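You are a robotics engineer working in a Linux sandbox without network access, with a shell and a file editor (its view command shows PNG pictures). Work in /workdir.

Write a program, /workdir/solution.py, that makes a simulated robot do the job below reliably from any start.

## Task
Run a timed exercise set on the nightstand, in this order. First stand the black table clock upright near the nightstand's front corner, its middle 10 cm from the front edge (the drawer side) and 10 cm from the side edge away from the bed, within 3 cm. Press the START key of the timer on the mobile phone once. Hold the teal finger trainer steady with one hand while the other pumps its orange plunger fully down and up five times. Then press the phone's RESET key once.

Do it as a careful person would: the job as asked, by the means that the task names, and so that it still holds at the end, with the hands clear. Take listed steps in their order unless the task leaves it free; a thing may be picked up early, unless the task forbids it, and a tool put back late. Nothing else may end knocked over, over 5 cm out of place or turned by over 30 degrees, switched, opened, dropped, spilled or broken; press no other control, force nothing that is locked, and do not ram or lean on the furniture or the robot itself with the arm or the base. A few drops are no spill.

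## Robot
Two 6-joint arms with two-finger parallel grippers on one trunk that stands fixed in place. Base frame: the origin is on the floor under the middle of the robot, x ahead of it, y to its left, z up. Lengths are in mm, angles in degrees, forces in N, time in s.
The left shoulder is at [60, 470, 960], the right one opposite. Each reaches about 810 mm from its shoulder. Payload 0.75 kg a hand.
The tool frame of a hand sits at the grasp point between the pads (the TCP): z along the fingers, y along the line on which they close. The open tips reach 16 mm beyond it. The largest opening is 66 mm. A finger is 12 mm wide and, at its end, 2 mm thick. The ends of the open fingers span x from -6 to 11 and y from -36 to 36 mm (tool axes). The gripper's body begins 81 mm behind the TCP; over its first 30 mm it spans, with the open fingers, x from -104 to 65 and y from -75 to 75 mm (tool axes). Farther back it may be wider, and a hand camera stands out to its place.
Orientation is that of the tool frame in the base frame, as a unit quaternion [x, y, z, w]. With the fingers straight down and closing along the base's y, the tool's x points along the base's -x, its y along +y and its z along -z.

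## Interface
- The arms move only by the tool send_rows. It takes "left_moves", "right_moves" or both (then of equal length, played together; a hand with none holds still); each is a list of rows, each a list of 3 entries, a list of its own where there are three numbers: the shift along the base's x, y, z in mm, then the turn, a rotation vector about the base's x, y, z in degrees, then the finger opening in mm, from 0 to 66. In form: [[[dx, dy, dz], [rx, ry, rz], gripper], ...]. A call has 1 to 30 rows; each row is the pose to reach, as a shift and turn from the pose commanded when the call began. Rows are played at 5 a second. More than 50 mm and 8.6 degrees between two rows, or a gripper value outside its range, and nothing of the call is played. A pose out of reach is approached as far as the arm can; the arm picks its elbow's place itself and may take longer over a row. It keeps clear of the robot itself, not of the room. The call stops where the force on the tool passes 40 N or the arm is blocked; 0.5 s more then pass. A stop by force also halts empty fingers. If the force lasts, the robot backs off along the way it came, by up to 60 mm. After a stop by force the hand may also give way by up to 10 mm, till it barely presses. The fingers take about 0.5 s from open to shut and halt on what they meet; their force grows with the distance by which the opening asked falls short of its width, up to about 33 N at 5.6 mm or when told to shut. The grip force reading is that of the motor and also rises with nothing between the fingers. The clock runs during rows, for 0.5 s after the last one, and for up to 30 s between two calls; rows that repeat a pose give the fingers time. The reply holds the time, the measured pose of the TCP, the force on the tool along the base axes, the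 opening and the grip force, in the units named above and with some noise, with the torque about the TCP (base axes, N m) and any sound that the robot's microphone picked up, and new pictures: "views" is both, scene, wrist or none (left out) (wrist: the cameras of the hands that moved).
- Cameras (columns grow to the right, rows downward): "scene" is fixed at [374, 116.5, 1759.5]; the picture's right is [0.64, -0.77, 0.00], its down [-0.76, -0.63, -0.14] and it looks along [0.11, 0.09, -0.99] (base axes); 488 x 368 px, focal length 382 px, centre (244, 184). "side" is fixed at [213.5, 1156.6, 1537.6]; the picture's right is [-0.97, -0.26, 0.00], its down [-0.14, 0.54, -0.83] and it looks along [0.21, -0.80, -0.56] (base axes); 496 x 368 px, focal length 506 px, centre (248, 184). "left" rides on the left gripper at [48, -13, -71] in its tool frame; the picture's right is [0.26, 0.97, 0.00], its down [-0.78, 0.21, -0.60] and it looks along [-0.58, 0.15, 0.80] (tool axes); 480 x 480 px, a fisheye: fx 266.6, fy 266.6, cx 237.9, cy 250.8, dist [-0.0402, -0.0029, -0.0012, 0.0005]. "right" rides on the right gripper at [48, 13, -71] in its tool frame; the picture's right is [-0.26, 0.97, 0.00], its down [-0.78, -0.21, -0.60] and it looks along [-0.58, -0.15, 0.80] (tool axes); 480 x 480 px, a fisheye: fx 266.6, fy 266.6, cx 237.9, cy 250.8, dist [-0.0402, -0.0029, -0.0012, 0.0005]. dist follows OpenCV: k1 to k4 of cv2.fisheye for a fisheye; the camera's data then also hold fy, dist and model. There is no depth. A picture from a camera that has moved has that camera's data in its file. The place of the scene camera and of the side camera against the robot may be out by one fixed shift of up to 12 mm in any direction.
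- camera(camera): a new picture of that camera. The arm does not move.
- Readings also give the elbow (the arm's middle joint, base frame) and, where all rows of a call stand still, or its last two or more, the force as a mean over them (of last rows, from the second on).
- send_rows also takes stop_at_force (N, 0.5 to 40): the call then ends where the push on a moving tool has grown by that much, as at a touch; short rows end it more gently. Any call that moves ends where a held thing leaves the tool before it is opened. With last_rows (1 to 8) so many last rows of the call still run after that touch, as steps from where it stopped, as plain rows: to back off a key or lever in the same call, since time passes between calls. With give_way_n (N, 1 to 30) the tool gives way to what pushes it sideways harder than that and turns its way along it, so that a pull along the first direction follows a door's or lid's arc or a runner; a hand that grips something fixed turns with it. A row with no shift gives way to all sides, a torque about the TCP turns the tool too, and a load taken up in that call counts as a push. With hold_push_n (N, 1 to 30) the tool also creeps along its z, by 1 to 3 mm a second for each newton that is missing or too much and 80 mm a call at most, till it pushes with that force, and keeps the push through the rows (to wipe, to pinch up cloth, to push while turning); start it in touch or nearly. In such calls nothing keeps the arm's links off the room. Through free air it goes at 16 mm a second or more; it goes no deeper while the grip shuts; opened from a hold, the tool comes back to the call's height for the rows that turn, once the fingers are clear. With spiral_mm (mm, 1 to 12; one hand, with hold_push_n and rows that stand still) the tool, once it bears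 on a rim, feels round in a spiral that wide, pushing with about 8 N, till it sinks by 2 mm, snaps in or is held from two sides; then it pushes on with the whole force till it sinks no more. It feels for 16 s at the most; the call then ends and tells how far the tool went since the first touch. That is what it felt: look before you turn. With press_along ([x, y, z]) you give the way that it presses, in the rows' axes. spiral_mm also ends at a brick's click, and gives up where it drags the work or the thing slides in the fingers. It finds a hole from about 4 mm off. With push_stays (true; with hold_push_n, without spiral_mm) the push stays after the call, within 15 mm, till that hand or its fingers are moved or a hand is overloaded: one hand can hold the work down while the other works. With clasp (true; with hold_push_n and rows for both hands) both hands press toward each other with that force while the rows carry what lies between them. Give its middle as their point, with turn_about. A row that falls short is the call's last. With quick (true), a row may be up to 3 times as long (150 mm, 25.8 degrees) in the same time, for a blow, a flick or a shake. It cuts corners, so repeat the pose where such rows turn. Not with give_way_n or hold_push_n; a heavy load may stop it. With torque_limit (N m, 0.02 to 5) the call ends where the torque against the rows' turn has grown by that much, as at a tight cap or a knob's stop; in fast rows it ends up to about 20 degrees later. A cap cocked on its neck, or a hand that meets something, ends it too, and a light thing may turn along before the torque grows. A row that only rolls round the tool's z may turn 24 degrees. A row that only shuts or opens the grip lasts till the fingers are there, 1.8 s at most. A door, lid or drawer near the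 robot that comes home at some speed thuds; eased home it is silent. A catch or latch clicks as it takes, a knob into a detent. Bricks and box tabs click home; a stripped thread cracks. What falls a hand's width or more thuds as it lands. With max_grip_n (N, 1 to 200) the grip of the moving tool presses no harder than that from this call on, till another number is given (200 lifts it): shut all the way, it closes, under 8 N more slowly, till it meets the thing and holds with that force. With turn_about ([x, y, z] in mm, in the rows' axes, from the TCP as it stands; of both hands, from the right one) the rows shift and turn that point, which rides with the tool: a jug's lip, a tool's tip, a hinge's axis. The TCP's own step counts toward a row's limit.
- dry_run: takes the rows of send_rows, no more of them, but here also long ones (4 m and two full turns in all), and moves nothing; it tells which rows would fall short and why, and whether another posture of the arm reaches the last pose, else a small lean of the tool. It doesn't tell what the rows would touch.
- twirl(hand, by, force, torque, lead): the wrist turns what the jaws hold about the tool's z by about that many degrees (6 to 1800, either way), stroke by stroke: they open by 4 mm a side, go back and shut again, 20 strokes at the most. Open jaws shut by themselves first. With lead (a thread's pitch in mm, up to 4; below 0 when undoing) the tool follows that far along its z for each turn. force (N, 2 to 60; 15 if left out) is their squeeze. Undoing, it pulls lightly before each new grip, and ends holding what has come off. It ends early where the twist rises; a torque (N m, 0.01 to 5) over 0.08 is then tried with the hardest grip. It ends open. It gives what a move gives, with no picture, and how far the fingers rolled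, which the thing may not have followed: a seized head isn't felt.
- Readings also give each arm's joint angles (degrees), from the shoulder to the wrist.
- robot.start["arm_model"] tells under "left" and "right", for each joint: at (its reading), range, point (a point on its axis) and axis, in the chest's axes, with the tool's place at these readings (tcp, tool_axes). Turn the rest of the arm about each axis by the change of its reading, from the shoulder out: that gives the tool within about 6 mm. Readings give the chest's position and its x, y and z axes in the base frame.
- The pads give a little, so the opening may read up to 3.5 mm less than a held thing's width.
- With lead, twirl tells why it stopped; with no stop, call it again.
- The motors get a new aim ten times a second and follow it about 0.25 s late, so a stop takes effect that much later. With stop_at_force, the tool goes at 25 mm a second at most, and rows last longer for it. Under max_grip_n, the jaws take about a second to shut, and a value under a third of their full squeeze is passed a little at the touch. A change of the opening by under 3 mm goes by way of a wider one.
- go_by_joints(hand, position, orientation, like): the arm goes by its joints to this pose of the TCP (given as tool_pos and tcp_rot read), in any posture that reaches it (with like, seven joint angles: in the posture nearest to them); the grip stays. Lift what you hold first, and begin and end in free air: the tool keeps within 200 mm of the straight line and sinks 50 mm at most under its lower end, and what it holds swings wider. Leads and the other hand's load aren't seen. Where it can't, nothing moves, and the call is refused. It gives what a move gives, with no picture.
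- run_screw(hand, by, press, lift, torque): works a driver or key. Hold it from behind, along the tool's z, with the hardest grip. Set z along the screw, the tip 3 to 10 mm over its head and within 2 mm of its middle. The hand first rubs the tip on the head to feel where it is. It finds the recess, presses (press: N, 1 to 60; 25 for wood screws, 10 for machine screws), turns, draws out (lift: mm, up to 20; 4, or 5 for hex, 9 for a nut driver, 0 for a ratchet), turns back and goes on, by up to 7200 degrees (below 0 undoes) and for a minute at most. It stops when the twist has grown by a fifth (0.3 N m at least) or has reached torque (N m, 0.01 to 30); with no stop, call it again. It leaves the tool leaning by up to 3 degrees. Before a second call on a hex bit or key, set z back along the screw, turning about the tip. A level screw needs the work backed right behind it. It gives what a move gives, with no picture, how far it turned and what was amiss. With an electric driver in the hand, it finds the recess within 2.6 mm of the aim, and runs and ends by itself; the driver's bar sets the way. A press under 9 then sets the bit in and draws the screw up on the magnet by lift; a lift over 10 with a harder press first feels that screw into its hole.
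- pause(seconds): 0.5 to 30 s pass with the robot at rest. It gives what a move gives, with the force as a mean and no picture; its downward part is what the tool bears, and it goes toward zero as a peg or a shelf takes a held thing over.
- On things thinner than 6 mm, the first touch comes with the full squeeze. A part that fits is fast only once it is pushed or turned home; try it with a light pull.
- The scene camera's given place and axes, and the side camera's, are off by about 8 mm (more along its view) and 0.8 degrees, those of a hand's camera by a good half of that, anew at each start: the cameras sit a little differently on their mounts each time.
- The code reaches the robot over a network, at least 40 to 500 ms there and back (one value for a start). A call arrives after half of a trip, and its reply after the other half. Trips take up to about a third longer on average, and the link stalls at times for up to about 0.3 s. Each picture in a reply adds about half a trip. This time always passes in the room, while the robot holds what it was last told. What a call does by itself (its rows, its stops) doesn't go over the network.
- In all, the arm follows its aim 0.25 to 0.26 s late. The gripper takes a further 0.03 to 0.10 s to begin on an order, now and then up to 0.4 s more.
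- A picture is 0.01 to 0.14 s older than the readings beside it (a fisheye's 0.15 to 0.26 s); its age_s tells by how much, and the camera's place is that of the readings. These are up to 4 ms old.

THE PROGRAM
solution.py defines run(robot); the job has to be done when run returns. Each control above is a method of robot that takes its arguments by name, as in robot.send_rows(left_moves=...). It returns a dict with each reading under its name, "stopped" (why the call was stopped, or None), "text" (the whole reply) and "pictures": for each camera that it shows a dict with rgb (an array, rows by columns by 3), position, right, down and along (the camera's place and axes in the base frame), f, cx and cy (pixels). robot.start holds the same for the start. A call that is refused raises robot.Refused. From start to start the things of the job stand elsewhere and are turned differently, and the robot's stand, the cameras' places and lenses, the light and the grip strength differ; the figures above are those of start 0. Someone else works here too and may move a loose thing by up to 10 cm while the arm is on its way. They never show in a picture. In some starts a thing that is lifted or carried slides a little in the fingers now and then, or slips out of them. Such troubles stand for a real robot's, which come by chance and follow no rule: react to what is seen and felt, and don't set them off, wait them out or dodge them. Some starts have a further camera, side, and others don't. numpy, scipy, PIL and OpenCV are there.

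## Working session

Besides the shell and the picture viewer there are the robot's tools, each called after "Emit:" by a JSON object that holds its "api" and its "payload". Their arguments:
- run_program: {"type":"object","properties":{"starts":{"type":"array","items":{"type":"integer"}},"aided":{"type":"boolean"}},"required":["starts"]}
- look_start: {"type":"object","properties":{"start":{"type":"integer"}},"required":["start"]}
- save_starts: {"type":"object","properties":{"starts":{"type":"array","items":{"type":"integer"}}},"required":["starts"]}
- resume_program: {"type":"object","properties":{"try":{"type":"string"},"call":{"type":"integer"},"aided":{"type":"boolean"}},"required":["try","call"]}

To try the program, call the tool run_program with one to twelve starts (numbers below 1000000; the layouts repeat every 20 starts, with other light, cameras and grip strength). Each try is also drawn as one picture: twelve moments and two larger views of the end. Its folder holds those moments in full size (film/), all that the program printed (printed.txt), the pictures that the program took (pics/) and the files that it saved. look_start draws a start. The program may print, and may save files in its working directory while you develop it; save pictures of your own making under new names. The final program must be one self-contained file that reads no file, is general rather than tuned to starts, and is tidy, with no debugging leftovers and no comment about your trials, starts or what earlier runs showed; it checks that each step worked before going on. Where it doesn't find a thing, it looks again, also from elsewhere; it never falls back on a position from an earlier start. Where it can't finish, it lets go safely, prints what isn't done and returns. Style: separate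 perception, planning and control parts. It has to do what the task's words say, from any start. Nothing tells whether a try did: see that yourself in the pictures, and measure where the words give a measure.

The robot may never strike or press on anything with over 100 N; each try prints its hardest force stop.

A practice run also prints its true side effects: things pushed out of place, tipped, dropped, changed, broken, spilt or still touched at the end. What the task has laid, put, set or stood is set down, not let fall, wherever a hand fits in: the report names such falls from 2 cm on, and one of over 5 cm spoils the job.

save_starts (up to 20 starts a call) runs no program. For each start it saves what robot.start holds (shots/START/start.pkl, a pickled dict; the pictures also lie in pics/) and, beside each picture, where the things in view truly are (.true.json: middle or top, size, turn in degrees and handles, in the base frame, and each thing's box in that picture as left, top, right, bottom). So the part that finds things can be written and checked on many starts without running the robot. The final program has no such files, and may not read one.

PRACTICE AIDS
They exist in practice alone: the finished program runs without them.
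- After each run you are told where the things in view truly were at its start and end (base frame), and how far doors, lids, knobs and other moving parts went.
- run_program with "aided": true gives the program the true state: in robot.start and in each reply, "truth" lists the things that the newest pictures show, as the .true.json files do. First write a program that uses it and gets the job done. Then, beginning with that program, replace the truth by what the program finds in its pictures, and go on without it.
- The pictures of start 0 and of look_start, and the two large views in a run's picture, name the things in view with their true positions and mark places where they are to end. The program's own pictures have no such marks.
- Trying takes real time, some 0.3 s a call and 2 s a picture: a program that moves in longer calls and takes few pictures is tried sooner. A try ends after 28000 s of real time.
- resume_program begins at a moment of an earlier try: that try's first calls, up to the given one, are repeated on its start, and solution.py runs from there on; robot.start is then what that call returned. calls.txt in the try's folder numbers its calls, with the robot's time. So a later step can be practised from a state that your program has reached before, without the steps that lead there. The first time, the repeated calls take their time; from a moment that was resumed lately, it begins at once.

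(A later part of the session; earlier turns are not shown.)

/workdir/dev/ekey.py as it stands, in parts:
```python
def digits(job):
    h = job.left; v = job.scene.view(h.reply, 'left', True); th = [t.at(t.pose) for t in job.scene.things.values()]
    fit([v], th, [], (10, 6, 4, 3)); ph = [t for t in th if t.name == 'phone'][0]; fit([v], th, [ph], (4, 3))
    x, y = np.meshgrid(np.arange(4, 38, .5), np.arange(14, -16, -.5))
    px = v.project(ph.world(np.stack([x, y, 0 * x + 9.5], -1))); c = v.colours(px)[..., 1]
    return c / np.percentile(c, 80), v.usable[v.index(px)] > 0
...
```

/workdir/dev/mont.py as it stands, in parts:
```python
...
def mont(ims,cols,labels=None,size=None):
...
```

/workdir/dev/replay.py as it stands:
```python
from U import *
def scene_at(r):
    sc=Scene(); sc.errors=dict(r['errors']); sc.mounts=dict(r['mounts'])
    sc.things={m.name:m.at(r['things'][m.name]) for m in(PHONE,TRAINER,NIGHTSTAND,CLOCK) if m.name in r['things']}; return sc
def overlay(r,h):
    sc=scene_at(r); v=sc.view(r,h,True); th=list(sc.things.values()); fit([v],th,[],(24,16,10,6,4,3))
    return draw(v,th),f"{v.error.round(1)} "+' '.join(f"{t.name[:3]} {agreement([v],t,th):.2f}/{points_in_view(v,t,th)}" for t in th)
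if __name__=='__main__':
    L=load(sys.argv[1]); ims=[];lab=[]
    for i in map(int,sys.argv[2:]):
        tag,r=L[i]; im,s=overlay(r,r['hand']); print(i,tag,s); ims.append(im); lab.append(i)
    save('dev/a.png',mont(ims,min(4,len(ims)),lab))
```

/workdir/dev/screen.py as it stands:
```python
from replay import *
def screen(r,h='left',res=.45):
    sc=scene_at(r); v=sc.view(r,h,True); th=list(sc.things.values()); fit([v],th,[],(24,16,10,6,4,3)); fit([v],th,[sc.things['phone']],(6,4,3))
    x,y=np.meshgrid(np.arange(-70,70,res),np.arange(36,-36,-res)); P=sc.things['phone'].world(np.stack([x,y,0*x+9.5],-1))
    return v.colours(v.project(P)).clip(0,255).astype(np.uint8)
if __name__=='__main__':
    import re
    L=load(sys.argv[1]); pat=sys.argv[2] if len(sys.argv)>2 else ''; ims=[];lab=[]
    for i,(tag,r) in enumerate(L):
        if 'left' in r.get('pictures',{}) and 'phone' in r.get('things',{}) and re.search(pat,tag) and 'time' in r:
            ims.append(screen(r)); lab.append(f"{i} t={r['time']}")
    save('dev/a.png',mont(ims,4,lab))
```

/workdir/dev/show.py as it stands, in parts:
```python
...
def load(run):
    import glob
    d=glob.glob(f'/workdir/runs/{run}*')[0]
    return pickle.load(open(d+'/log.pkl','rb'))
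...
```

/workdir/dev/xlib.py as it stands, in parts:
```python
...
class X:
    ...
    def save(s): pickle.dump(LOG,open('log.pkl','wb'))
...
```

```bash
cd /workdir
python - <<'E'
import sys; sys.path.insert(0,'dev')
from screen import *
L=load('024'); ims=[];lab=[]; n=0; click=None; prev=None
for i,(tag,r) in enumerate(L):
    if r.get('heard'): click=r['time']
    if tag.endswith('running'):
        n+=1
        if n<=28:
            for q in (L[i-1][1],r):
                im=screen(q,res=.7)[14:80,92:165]; im=np.vstack([np.zeros((22,im.shape[1],3),np.uint8),im]); ims.append(im); lab.append(f"{n}:{q['time']:.0f}" if q is r else f"c{click:.0f}")
save('dev/a.png',mont(ims,14,lab))
E
```

```text
(no output)
```

View /workdir/dev/a.png

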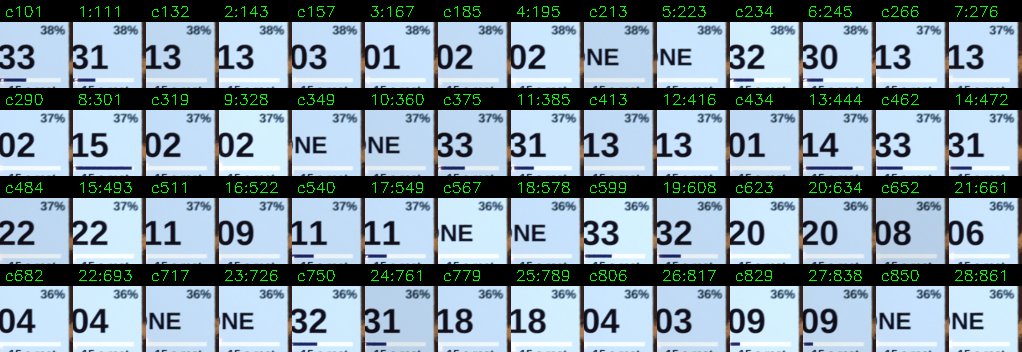

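```bash
cd /workdir && ls && wc -l src/*.py dev/*.py
```

```text
dev
pics
runs
shots
solution.py
src
start0
   64 src/p0_head.py
  314 src/p1_vision.py
  195 src/p2_scene.py
  157 src/p3_plan.py
  113 src/p4_control.py
  143 src/p5_job.py
   27 dev/U.py
    4 dev/V.py
   13 dev/bar.py
   31 dev/cam.py
    6 dev/e1.py
  100 dev/ekey.py
   60 dev/fingercal.py
   25 dev/kin.py
   11 dev/log.py
   13 dev/mont.py
   18 dev/plot.py
   12 dev/replay.py
   14 dev/resume.py
   12 dev/screen.py
   42 dev/shapecal.py
   54 dev/shapes.py
    9 dev/show.py
    9 dev/t.py
   26 dev/tplan.py
    8 dev/truth.py
   31 dev/wrap.py
   23 dev/x1.py
   18 dev/x2.py
   25 dev/x3.py
   28 dev/x4.py
   52 dev/xlib.py
 1657 total
```

```bash
cd /workdir && cat src/p0_head.py src/p1_vision.py src/p2_scene.py
```

```text
"""Runs a timed exercise set on a nightstand with a two-armed robot.

Lengths are in mm, angles in degrees, forces in N.
"""
import itertools

import cv2
import numpy as np
from scipy.spatial import ConvexHull
from scipy.spatial.distance import cdist
from scipy.spatial.transform import Rotation

HANDS = ('left', 'right')
UP = np.array([0., 0., 1.])
TOP_HEIGHT = 735.
FISHEYE_RADIUS = 275
WORK_AREA = (520., 80.)
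SEEN = 0.4


class Failure(Exception):
    """A step of the job cannot be done."""


def unit(vectors):
    return vectors / (np.linalg.norm(vectors, axis=-1, keepdims=True) + 1e-12)


def rotation(vector):
    return cv2.Rodrigues(np.radians(np.asarray(vector, float)))[0]


def turn_between(old, new):
    return Rotation.from_matrix(new @ old.T).as_rotvec(degrees=True)


def yawed(angle):
    return rotation((0, 0, angle))


def wrapped(angle, period=360):
    return (angle + period / 2) % period - period / 2


class Pose:
    """A place and the three axes (as columns) of a frame."""

    def __init__(self, position, axes):
        self.position, self.axes = np.array(position, float), axes

    def world(self, points):
        return np.asarray(points, float) @ self.axes.T + self.position

    def local(self, points):
        return (np.asarray(points, float) - self.position) @ self.axes

    def moved(self, shift, turn=(0, 0, 0)):
        return Pose(self.position + shift, rotation(turn) @ self.axes)

    def to(self, other):
        """The shift and the turn that lead from this pose to the other."""
        return other.position - self.position, turn_between(self.axes, other.axes)


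# =============================================================================
# Perception: pictures, and outline models fitted to them
# =============================================================================

# Ways in which the inside of an outline differs from its surroundings, as weights on R, G, B.
CONTRASTS = {
    'bright': [(.33, .33, .33)],
    'dark': [(-.33, -.33, -.33)],
    'screen': [(-.25, .2, .7)],
    'teal': [(-1.4, 1.2, .4)],
    'orange': [(1., -.35, -.35)],
    'lacquer': [(-.45, -.45, -.45), (.25, .25, .25)],
    'tabletop': [(-.33, -.33, -.33), (-.6, -1., 2.2)],
}
DIRECTIONS = 16


class Part:
    """A piece of a thing: a convex 'solid', a flat 'patch' or an open 'line'.

    Corners of patches and lines run counter-clockwise as seen. A 'slab' is a patch of which only
    those edges count that the camera sees from the inner side."""

    def __init__(self, kind, corners, contrast=None):
        self.kind, self.corners, self.contrast = kind, np.array(corners, float), contrast
        if kind == 'solid':
            self.faces = np.unique(ConvexHull(self.corners).equations.round(3), axis=0)
        else:
            self.normal = unit(np.cross(self.corners, np.roll(self.corners, -1, 0)).sum(0))

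    def rim(self, eye):
        """The outline seen from eye as a counter-clockwise path; None if it is turned away."""
        rays = self.corners - eye
        along = unit(rays.mean(0))
        if self.kind == 'line':
            return self.corners
        if self.kind != 'solid':
            return np.vstack([self.corners, self.corners[:1]]) if along @ self.normal < -0.2 else None
        if (rays @ along).min() < 1:
            return None
        across = unit(np.cross(along, np.eye(3)[np.argmin(abs(along))]))
        seen = rays @ np.stack([across, np.cross(across, along)], 1) / (rays @ along)[:, None]
        order = cv2.convexHull(np.float32(1000 * seen), returnPoints=False).ravel()
        return self.corners[[*order, order[0]]]

    def distance(self, points):
        """How far the points lie outside this solid, at the least."""
        return (points @ self.faces[:, :3].T + self.faces[:, 3]).max(-1)

    def hides(self, points, eye):
        """Which of the points lie behind or in this solid, seen from eye."""
        height = points @ self.faces[:, :3].T + self.faces[:, 3] + 0.7
        rate = (eye - points) @ self.faces[:, :3].T
        crossing = -height / np.where(abs(rate) < 1e-9, 1e-9, rate)
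        enter = np.where(rate < 0, crossing, 0).max(1).clip(0)
        return enter < np.where(rate >= 0, crossing, 1).min(1)


class Thing:
    """A model standing on the tabletop; pose is its x, y and turn."""

    def __init__(self, name, parts, pose=(0, 0, 0), symmetry=360):
        self.name, self.parts, self.symmetry = name, parts, symmetry
        self.pose = np.array(pose, float)

    def at(self, pose):
        return Thing(self.name, self.parts, pose, self.symmetry)

    def world(self, points):
        return np.asarray(points, float) @ yawed(self.pose[2]).T + (*self.pose[:2], TOP_HEIGHT)

    def local(self, points):
        return (np.asarray(points, float) - (*self.pose[:2], TOP_HEIGHT)) @ yawed(self.pose[2])


class View:
    """A picture and its camera.

    error (shift, then turn about pivot) corrects the camera's pose; it is believed to lie within
    doubt of expected."""

    def __init__(self, picture, position, axes, pivot, expected, doubt):
        self.image = cv2.GaussianBlur(np.float32(picture['rgb']), (0, 0), 0.6)
        self.level = cv2.GaussianBlur(self.image.mean(2), (0, 0), 4) + 20
        self.focal, self.centre = picture['f'], np.array([picture['cx'], picture['cy']])
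        self.distortion = picture['dist'] if picture.get('model') == 'fisheye' else None
        self.position, self.axes, self.pivot = position, axes, pivot
        self.expected, self.doubt = np.array(expected, float), np.array(doubt, float)
        self.error = self.expected.copy()
        self.usable = np.zeros(self.level.shape, np.uint8)
        self.usable[3:-3, 3:-3] = 1
        if self.distortion is not None:
            rows, columns = np.indices(self.level.shape)
            self.usable[np.hypot(columns - self.centre[0], rows - self.centre[1]) > FISHEYE_RADIUS] = 0
        self._edge_maps = {}

    def pose(self, error=None):
        error = self.error if error is None else error
        turn = rotation(error[3:])
        return self.pivot + error[:3] + turn @ (self.position - self.pivot), turn @ self.axes

    def project(self, points, error=None):
        position, axes = self.pose(error)
        ray = (points - position) @ axes
        if self.distortion is None:
            return ray[..., :2] / np.maximum(ray[..., 2:], 1) * self.focal + self.centre
        radius = np.hypot(ray[..., 0], ray[..., 1]) + 1e-9
        angle = np.arctan2(radius, ray[..., 2])
        bend = np.polyval([*self.distortion[::-1], 1], np.minimum(angle, 1.5) ** 2)
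        return ray[..., :2] * (self.focal * angle * bend / radius)[..., None] + self.centre

    def index(self, pixels):
        rows, columns = self.level.shape
        return (pixels[..., 1] + .5).clip(0, rows - 1).astype(int), (pixels[..., 0] + .5).clip(0, columns - 1).astype(int)

    def colours(self, pixels):
        return cv2.remap(self.image, np.float32(pixels), None, cv2.INTER_LINEAR, borderMode=cv2.BORDER_REPLICATE)

    def blank(self, points, margin):
        """Leave out the part of the picture that the hull of these points covers."""
        position, axes = self.pose()
        points = points[(points - position) @ axes[:, 2] > -10]
        if len(points):
            hull = cv2.convexHull(self.project(points).clip(-2000, 2000).astype(np.int32))
            cv2.fillConvexPoly(self.usable, hull, 0)
            cv2.polylines(self.usable, [hull], True, 0, 2 * margin)

    def edge_map(self, contrast, spread):
        """Per direction, how clear an edge of this contrast lies within spread pixels (0 to 1)."""
        if (contrast, spread) not in self._edge_maps:
            maps = np.zeros((DIRECTIONS, *self.level.shape), np.float32)
            for weights in CONTRASTS[contrast]:
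                feature = cv2.GaussianBlur(self.image @ np.float32(weights), (0, 0), 0.7)
                dx, dy = (-cv2.Sobel(feature, cv2.CV_32F, *order) / 3 / self.level for order in ((1, 0), (0, 1)))
                size = np.hypot(dx, dy) + 1e-6
                clear = clarity(size) * self.usable
                for k, angle in enumerate(np.arange(DIRECTIONS) * 2 * np.pi / DIRECTIONS):
                    cosine = np.maximum((dx * float(np.cos(angle)) + dy * float(np.sin(angle))) / size, 0)
                    maps[k] = np.maximum(maps[k], clear * np.square(np.square(np.square(cosine))))
            disc = cv2.getStructuringElement(cv2.MORPH_ELLIPSE, (2 * spread + 1,) * 2)
            maps = np.array([cv2.GaussianBlur(cv2.dilate(m, disc), (0, 0), spread / 2) for m in maps])
            maps[:, self.usable == 0] = 0.3
            self._edge_maps[contrast, spread] = maps
        return self._edge_maps[contrast, spread]


def clarity(step):
    """Maps a colour step, relative to the local brightness, to 0..1."""
    return step ** 2 / (step ** 2 + 0.17 ** 2)


def outline(view, thing, others=(), spacing=4):
    """Unhidden points on the thing's outlines, their tangents (its own frame) and contrasts."""
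    eye = view.pose()[0]
    own_eye = thing.local(eye)
    points, tangents, contrasts = [np.zeros((0, 3))], [np.zeros((0, 3))], []
    for part in thing.parts:
        rim = part.rim(own_eye) if part.contrast else None
        if rim is None:
            continue
        sides = np.diff(rim, axis=0)
        ends = np.cumsum(np.linalg.norm(sides, axis=1))
        step = max(spacing * np.linalg.norm(rim.mean(0) - own_eye) / view.focal, ends[-1] / 200)
        run = np.arange(step / 2, ends[-1], step)
        side = np.searchsorted(ends, run)
        tangent = unit(sides[side])
        point = rim[side] + sides[side] - tangent * (ends[side] - run)[:, None]
        shown = np.ones(len(run), bool)
        if part.kind == 'slab':
            shown = ((own_eye - point) * np.cross(tangent, part.normal)).sum(1) < 30
        for solid in thing.parts:
            if solid is not part and solid.kind == 'solid':
                shown &= ~solid.hides(point, own_eye)
        for other in others:
            for solid in other.parts:
                if other.name != thing.name and solid.kind == 'solid':
                    shown &= ~solid.hides(other.local(thing.world(point)), other.local(eye))
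        points.append(point[shown])
        tangents.append(tangent[shown])
        contrasts += [part.contrast] * int(shown.sum())
    return np.concatenate(points), np.concatenate(tangents), np.array(contrasts, str)


def in_picture(view, points, tangents):
    """Pixels of outline points, and the outward normals there."""
    pixels = view.project(points)
    along = unit(view.project(points + 0.1 * tangents) - pixels)
    return pixels, np.stack([-along[..., 1], along[..., 0]], -1)


def nearest_edges(view, pixels, normals, contrasts, reach):
    """For each pixel, the offset along its normal of the best edge within reach, and its clarity."""
    offsets = np.arange(-reach - 1.5, reach + 1.6, 0.5)
    lines = pixels[:, None] + normals[:, None] * offsets[:, None]
    along = normals[:, None, ::-1] * (1, -1)
    profile = sum(view.colours(lines + k * along) for k in (-1.5, 0, 1.5)) / 3
    step = (profile[:, :-4] - profile[:, 4:]) * 1.3 / view.level[view.index(pixels)][:, None, None]
    response = np.zeros(step.shape[:2])
    for contrast in set(contrasts):
        chosen = contrasts == contrast
        response[chosen] = (step[chosen] @ np.transpose(CONTRASTS[contrast])).max(2)
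    before, peak, after = response[:, :-2], response[:, 1:-1], response[:, 2:]
    offsets = offsets[3:-3]
    clear = clarity(peak) * (peak > np.maximum(before, 0)) * (peak >= after) * view.usable[view.index(lines[:, 3:-3])]
    best = (clear * np.sqrt(abs(peak)) ** 0.5 * np.exp(-(offsets / reach) ** 2)).argmax(1)
    pick = np.arange(len(best)), best
    bend = np.maximum(2 * peak[pick] - before[pick] - after[pick], 1e-6)
    return offsets[best] + (0.25 * (after[pick] - before[pick]) / bend).clip(-.25, .25), clear[pick]


def matched_outline(view, thing, others, reach):
    """The usable outline points (own frame), their pixels and normals, edge offsets and clarities."""
    points, tangents, contrasts = outline(view, thing, others)
    pixels, normals = in_picture(view, thing.world(points), tangents @ yawed(thing.pose[2]).T)
    shown = view.usable[view.index(pixels)] > 0
    if shown.sum() < 4:
        return None
    edges = nearest_edges(view, pixels[shown], normals[shown], contrasts[shown], reach)
    return points[shown], pixels[shown], normals[shown], *edges


def fit(views, things, free, reaches=(8, 6, 4, 3, 2.5, 2.5), others=()):
    """Adjusts the views' errors and the poses of the free things till the outlines lie on edges."""
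    size = 6 * len(views) + 3 * len(free)
    for reach in reaches:
        rows, offsets, clarities = [np.zeros((0, size))], [[]], [[]]
        for v, view in enumerate(views):
            for thing in things:
                match = matched_outline(view, thing, [*things, *others], reach)
                if match is None:
                    continue
                points, pixels, normals, offset, clear = match
                moved = {6 * v + k: view.project(thing.world(points), view.error + 0.01 * np.eye(6)[k]) for k in range(6)}
                for k in range(3 if thing in free else 0):
                    nudged = thing.at(thing.pose + 0.01 * np.eye(3)[k])
                    moved[6 * len(views) + 3 * free.index(thing) + k] = view.project(nudged.world(points))
                rows.append(np.zeros((len(points), size)))
                for column, shifted in moved.items():
                    rows[-1][:, column] = ((shifted - pixels) * normals).sum(1) / 0.01
                offsets.append(offset)
                clarities.append(clear)
        rows, offsets, clarities = map(np.concatenate, (rows, offsets, clarities))
        stiffness = np.concatenate([view.doubt for view in views] + [[30., 30., 20.]] * len(free)) ** -2.
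        pull = np.concatenate([view.expected - view.error for view in views] + [np.zeros(3 * len(free))])
        change, scale = np.zeros(size), reach / 3
        for _ in range(5):
            weights = clarities / (1 + ((offsets - rows @ change) / scale) ** 2) / (2 + 2 * scale ** 2)
            change = np.linalg.solve(rows.T * weights @ rows + np.diag(stiffness), rows.T * weights @ offsets + stiffness * pull)
        for v, view in enumerate(views):
            view.error = view.error + change[6 * v:6 * v + 6]
        for thing, step in zip(free, change[6 * len(views):].reshape(-1, 3)):
            thing.pose = thing.pose + step


def agreement(views, thing, others=()):
    """The share of the thing's outline that lies on a clear edge; little outline in view counts less."""
    found, count = 0., 12
    for view in views:
        match = matched_outline(view, thing, others, 3)
        if match is not None:
            found += (match[4] * np.exp(-(match[3] / 1.8) ** 2)).sum()
            count += len(match[4])
    return found / count


def points_in_view(view, thing, others):
    return view.usable[view.index(view.project(thing.world(outline(view, thing, others)[0])))].sum()


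def candidates(views, thing, middle, radius, turns, step, count):
    """The most promising distinct poses of the thing within radius of middle."""
    tiles = int(np.ceil(radius / 70))
    centres = (np.arange(tiles) * 2 + 1 - tiles) * radius / tiles
    within = np.arange(-radius / tiles + step / 2, radius / tiles, step)
    grid = np.stack(np.meshgrid(within, within, [0.]), -1).reshape(-1, 3)
    poses, scores = [], []
    for x, y, turn in itertools.product(centres, centres, turns):
        guess = thing.at((middle[0] + x, middle[1] + y, turn))
        total, used = np.zeros(len(grid)), 4
        for view in views:
            distance = np.linalg.norm(view.pose()[0] - guess.world((0, 0, 0)))
            spread = 2 ** int(np.clip(np.round(np.log2(0.6 * step * view.focal / distance)), 1, 3))
            points, tangents, contrasts = outline(view, guess, spacing=9)
            points, tangents = guess.world(points), tangents @ yawed(turn).T
            normals = in_picture(view, points, tangents)[1]
            direction = np.round(np.arctan2(normals[:, 1], normals[:, 0]) * DIRECTIONS / 2 / np.pi).astype(int)
            for contrast in set(contrasts):
                chosen = contrasts == contrast
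                rows, columns = view.index(view.project(points[chosen] + grid[:, None]))
                total += view.edge_map(contrast, spread)[direction[chosen] % DIRECTIONS, rows, columns].sum(1)
            used += len(points)
        poses.append(guess.pose + grid)
        scores.append(total / used)
    poses, scores, best = np.concatenate(poses), np.concatenate(scores), []
    for _ in range(count):
        best.append(poses[scores.argmax()])
        close = np.linalg.norm(poses[:, :2] - best[-1][:2], axis=1) < 2 * step
        scores[close & (abs(wrapped(poses[:, 2] - best[-1][2], thing.symmetry)) < 25)] = -1
    return best


def best_fit(views, thing, poses, others=(), reaches=(10, 7, 5, 3, 2.5, 2.5)):
    """Fits from each pose and keeps the best: returns the placed thing and its agreement."""
    initial, results = [view.error for view in views], []
    for pose in poses:
        guess = thing.at(pose)
        fit(views, [guess, *others], [guess], reaches)
        results.append((agreement(views, guess, others), guess, [view.error for view in views]))
        for view, error in zip(views, initial):
            view.error = error
    score, guess, errors = max(results, key=lambda result: result[0])
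    for view, error in zip(views, errors):
        view.error = error
    return guess, score


# =============================================================================
# Perception: the things on the nightstand, and where they and the hands are
# =============================================================================

def oblong(length, width, radius=0., middle=(0, 0)):
    angles = np.radians(np.linspace(0, 90, 4 if radius else 1))
    corner = np.stack([length / 2 + radius * (np.cos(angles) - 1), width / 2 + radius * (np.sin(angles) - 1)], 1)
    return np.vstack([corner, corner[::-1] * (-1, 1), -corner, corner[::-1] * (1, -1)]) + middle


def circle(radius, stop=345):
    angles = np.radians(np.arange(0, stop + 1, 15))
    return radius * np.stack([np.cos(angles), np.sin(angles)], 1)


def level(shape, *heights):
    return [(x, y, z) for z in heights for x, y in shape]


def upright(shape, *depths):
    return [(x, y, z) for y in depths for x, z in shape]


def block(xs, ys, zs):
    return list(itertools.product(xs, ys, zs))


def filled(corners, steps=5):
    """The corners and points on all the lines between them."""
    corners, share = np.asarray(corners, float), np.linspace(0, 1, steps)[:, None, None, None]
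    return np.unique((corners[:, None] * share + corners * (1 - share)).reshape(-1, 3).round(1), axis=0)


# The nightstand's x runs along its front edge toward the bed, its y toward the drawer side.
TOP_SIZE = np.array([621., 541.])
NIGHTSTAND = Thing('nightstand', [Part('slab', level(oblong(*TOP_SIZE), 0), 'tabletop')], symmetry=180)

SCREEN_MIDDLE = np.array([-5., 0., 9.5])
KEYS = {'START': np.array([52.7, -14.1, 10.5]), 'RESET': np.array([52.7, 14.1, 10.5])}
PHONE = Thing('phone', [Part('patch', level(oblong(94.9, 54.9), 0) + SCREEN_MIDDLE, 'screen'),
                        *(Part('patch', level(oblong(11.3, 22.3), -0.5) + key, 'bright') for key in KEYS.values()),
                        Part('solid', level(oblong(134, 67), 0, 9))])

TRAINER_TOP, PLUNGER_TOP, PLUNGER_TRAVEL = 34., 64., 15.
TRAINER = Thing('trainer', [Part('solid', level(oblong(73.6, 93.3, 7), 7.5, 28.5) + level(oblong(62.5, 82.2, 1.5), 34), 'teal'),
                            Part('solid', level(circle(21.9), 57, 61.6), 'orange')], symmetry=180)

CLOCK_HEIGHT = 133.
CLOCK_ARCH = [*circle(41.5, 180) + (0, 90.8), (-41.5, 18.2), (41.5, 18.2)]
CLOCK = Thing('clock', [Part('solid', level(oblong(90.8, 57, 3), 1, 18.2), 'bright'),
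                        Part('solid', upright(CLOCK_ARCH, -22.9, 22.9), 'lacquer')], symmetry=180)

# One finger in the tool frame, with y counted outward from its pad.
FINGER_EDGES = [(18.2, 16.2, -22), (10.5, 0, 16), (0.1, 0, 16), (-13.4, 3.6, -23)]
FINGER_SHAPES = [[(10.5, 0, 16), (0, 0, 16), (-26, 0, -60), (-26, 30, -60), (22, 23, -38), (22, 0, -38)],
                 block((10, 33), (0, 30), (-47, -60)) + block((-26, 25), (0, 32), (-78,))]
# The rest of a hand: rail, hand camera, camera bracket and motor.
BODY_SHAPES = [block((-28, 38), (-75, 75), (-81, -111)), block((35, 66), (-30, 30), (-56, -105)),
               block((-104, -28), (-25, 25), (-81, -140)), block((-35, 35), (-32, 32), (-111, -215))]


def finger(points, gap, side):
    return (np.asarray(points, float) + (0, gap / 2, 0)) * (1, side, 1)


def finger_shapes(gap):
    return [finger(shape, gap, side) for shape in FINGER_SHAPES for side in (-1, 1)]


def camera_pose(picture):
    axes = Rotation.from_matrix(np.stack([picture['right'], picture['down'], picture['along']], 1))
    return np.array(picture['position'], float), axes.as_matrix()


def read_pose(reply, hand):
    return Pose(np.array(reply[hand + '_tool_pos'], float), Rotation.from_quat(reply[hand + '_tcp_rot']).as_matrix())


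def finger_view(reply, hand, edges):
    """The hand camera's view in the tool frame, and the fingers' edges as a thing in it."""
    picture, tool, gap = reply['pictures'][hand], read_pose(reply, hand), reply[hand + '_finger_gap']
    position, axes = camera_pose(picture)
    position = tool.local(position) + TOP_HEIGHT * UP
    view = View(picture, position, tool.axes.T @ axes, position, np.zeros(6), [4, 4, 4, .3, .3, .3])
    return view, Thing('fingers', [Part('line', finger(edges, gap, side)[::side], 'dark') for side in (-1, 1)])


def camera_mount(opened, shut, hand):
    """How far the hand's camera sits off its mount, and how well that explains the open and the shut fingers."""
    view, fingers = finger_view(opened, hand, FINGER_EDGES)
    shut_view, shut_fingers = finger_view(shut, hand, FINGER_EDGES[:2])
    results = []
    for shift in block(*[(-6, 0, 6)] * 3):
        view.error = np.r_[shift, 0., 0., 0.]
        fit([view], [fingers], [], (12, 8, 5, 3, 2.5, 2.5))
        shut_view.error = view.error
        results.append((view.error, np.sqrt(agreement([view], fingers) * agreement([shut_view], shut_fingers))))
    mount, score = max(results, key=lambda result: result[1])
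    shut_view.error, shut_view.expected, shut_view.doubt = mount, mount, shut_view.doubt / 4
    fit([shut_view], [shut_fingers], [], (3, 2.5))
    return shut_view.error, score


def search(views, model, middle, radius, turns, others=()):
    """The best placing of the model within radius of middle, and its agreement with the views."""
    return best_fit(views, model, candidates(views, model, middle, radius, turns, 12, 4), others)


def align_on_phone(views):
    """Finds the phone's lit screen in each view, and shifts the views till they agree on its place."""
    phones, scores = zip(*(search([view], PHONE, WORK_AREA, 280, range(0, 180, 12)) for view in views))
    places, trust = np.array([phone.pose[:2] for phone in phones]), np.where(np.array(scores) > SEEN, scores, 0)
    backed = (np.linalg.norm(places[:, None] - places, axis=2) < 90) * trust
    chosen = np.argmax(backed.sum(1) + [0.1 / view.doubt[3] for view in views] * (trust > 0))
    best = phones[chosen]
    for view, phone, backing in zip(views, phones, backed[chosen]):
        turn = yawed(wrapped(best.pose[2] - phone.pose[2], 180))
        pivot = best.world(SCREEN_MIDDLE) + turn @ (view.pivot + view.error[:3] - phone.world(SCREEN_MIDDLE))
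        aligned = np.r_[pivot - view.pivot, turn_between(np.eye(3), turn @ rotation(view.error[3:]))]
        view.error = aligned if backing else view.expected.copy()
    return best_fit(views, PHONE, [best.pose, (*best.world(2 * SCREEN_MIDDLE)[:2], best.pose[2] + 180)])[0]


def find_all(views):
    things = [align_on_phone(views)]
    for model, radius, turns in ((TRAINER, 280, range(0, 180, 15)), (NIGHTSTAND, 210, range(13, 78, 4)),
                                 (CLOCK, 350, range(0, 180, 15))):
        things.append(search(views, model, things[0].pose, radius, turns, things)[0])
        fit(views, things, things, (6, 4, 3))
    return things


def share_seen(views, thing, things):
    """The agreement in the two views that show the thing best."""
    return np.mean(sorted(agreement([view], thing, things) for view in views)[-2:])


class Scene:
    """Where the things are, and how far each hand truly lies from its readings."""

    def __init__(self):
        self.things = {}
        self.mounts = {hand: np.zeros(6) for hand in HANDS}
        self.errors = {hand: np.zeros(6) for hand in HANDS}

    def true_pose(self, reading, hand):
        return reading.moved(self.errors[hand][:3], self.errors[hand][3:])

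    def reading_for(self, pose, hand):
        return pose.moved(-self.errors[hand][:3], -self.errors[hand][3:])

    def view(self, reply, camera, tracking=False):
        """The camera's picture with the hands left out. In tracking, a hand's error changes little."""
        picture = reply['pictures'][camera]
        position, axes = camera_pose(picture)
        if camera in HANDS:
            tool, mount = read_pose(reply, camera), self.mounts[camera]
            belief = (self.errors[camera], [5, 5, 5, 1.5, 1.5, 1.5]) if tracking else (np.zeros(6), [6, 6, 6, 3, 3, 3])
            view = View(picture, position + tool.axes @ mount[:3], rotation(tool.axes @ mount[3:]) @ axes, tool.position, *belief)
        else:
            view = View(picture, position, axes, position, np.zeros(6), [9, 9, 11, .6, .6, .6])
        for hand in HANDS:
            shapes, tool = finger_shapes(reply[hand + '_finger_gap']), read_pose(reply, hand)
            if hand == camera:
                tool = tool.moved(view.error[:3], view.error[3:])
            else:
                shapes, tool = shapes + BODY_SHAPES, self.true_pose(tool, hand)
            for shape in shapes:
                view.blank(tool.world(filled(shape)), 4)
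        return view

    def survey(self, replies):
        """Finds all things afresh in the cameras' replies. Returns the names of those not seen."""
        views = {camera: self.view(reply, camera) for camera, reply in replies.items()}
        things = find_all(list(views.values()))
        self.things = {thing.name: thing for thing in things if share_seen(views.values(), thing, things) > SEEN}
        for hand in HANDS:
            self.errors[hand] = views[hand].error
        return [thing.name for thing in things if thing.name not in self.things]

    def track(self, reply, hand, name):
        """Refines the hand's error and the named thing's place; False if things are not as known."""
        view = self.view(reply, hand, tracking=True)
        things = [thing.at(thing.pose) for thing in self.things.values()]
        wanted = [thing for thing in things if thing.name == name]
        fit([view], things, [], (24, 16, 10, 6, 4))
        fit([view], things, wanted, (10, 6, 4, 3, 2.5))
        for thing in things:
            plain = thing.name != 'nightstand' and points_in_view(view, thing, things) > 60
            if agreement([view], thing, things) < (SEEN if thing in wanted else 0.2 if plain else 0):
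                return False
        self.things, self.errors[hand] = {thing.name: thing for thing in things}, view.error
        return True
```

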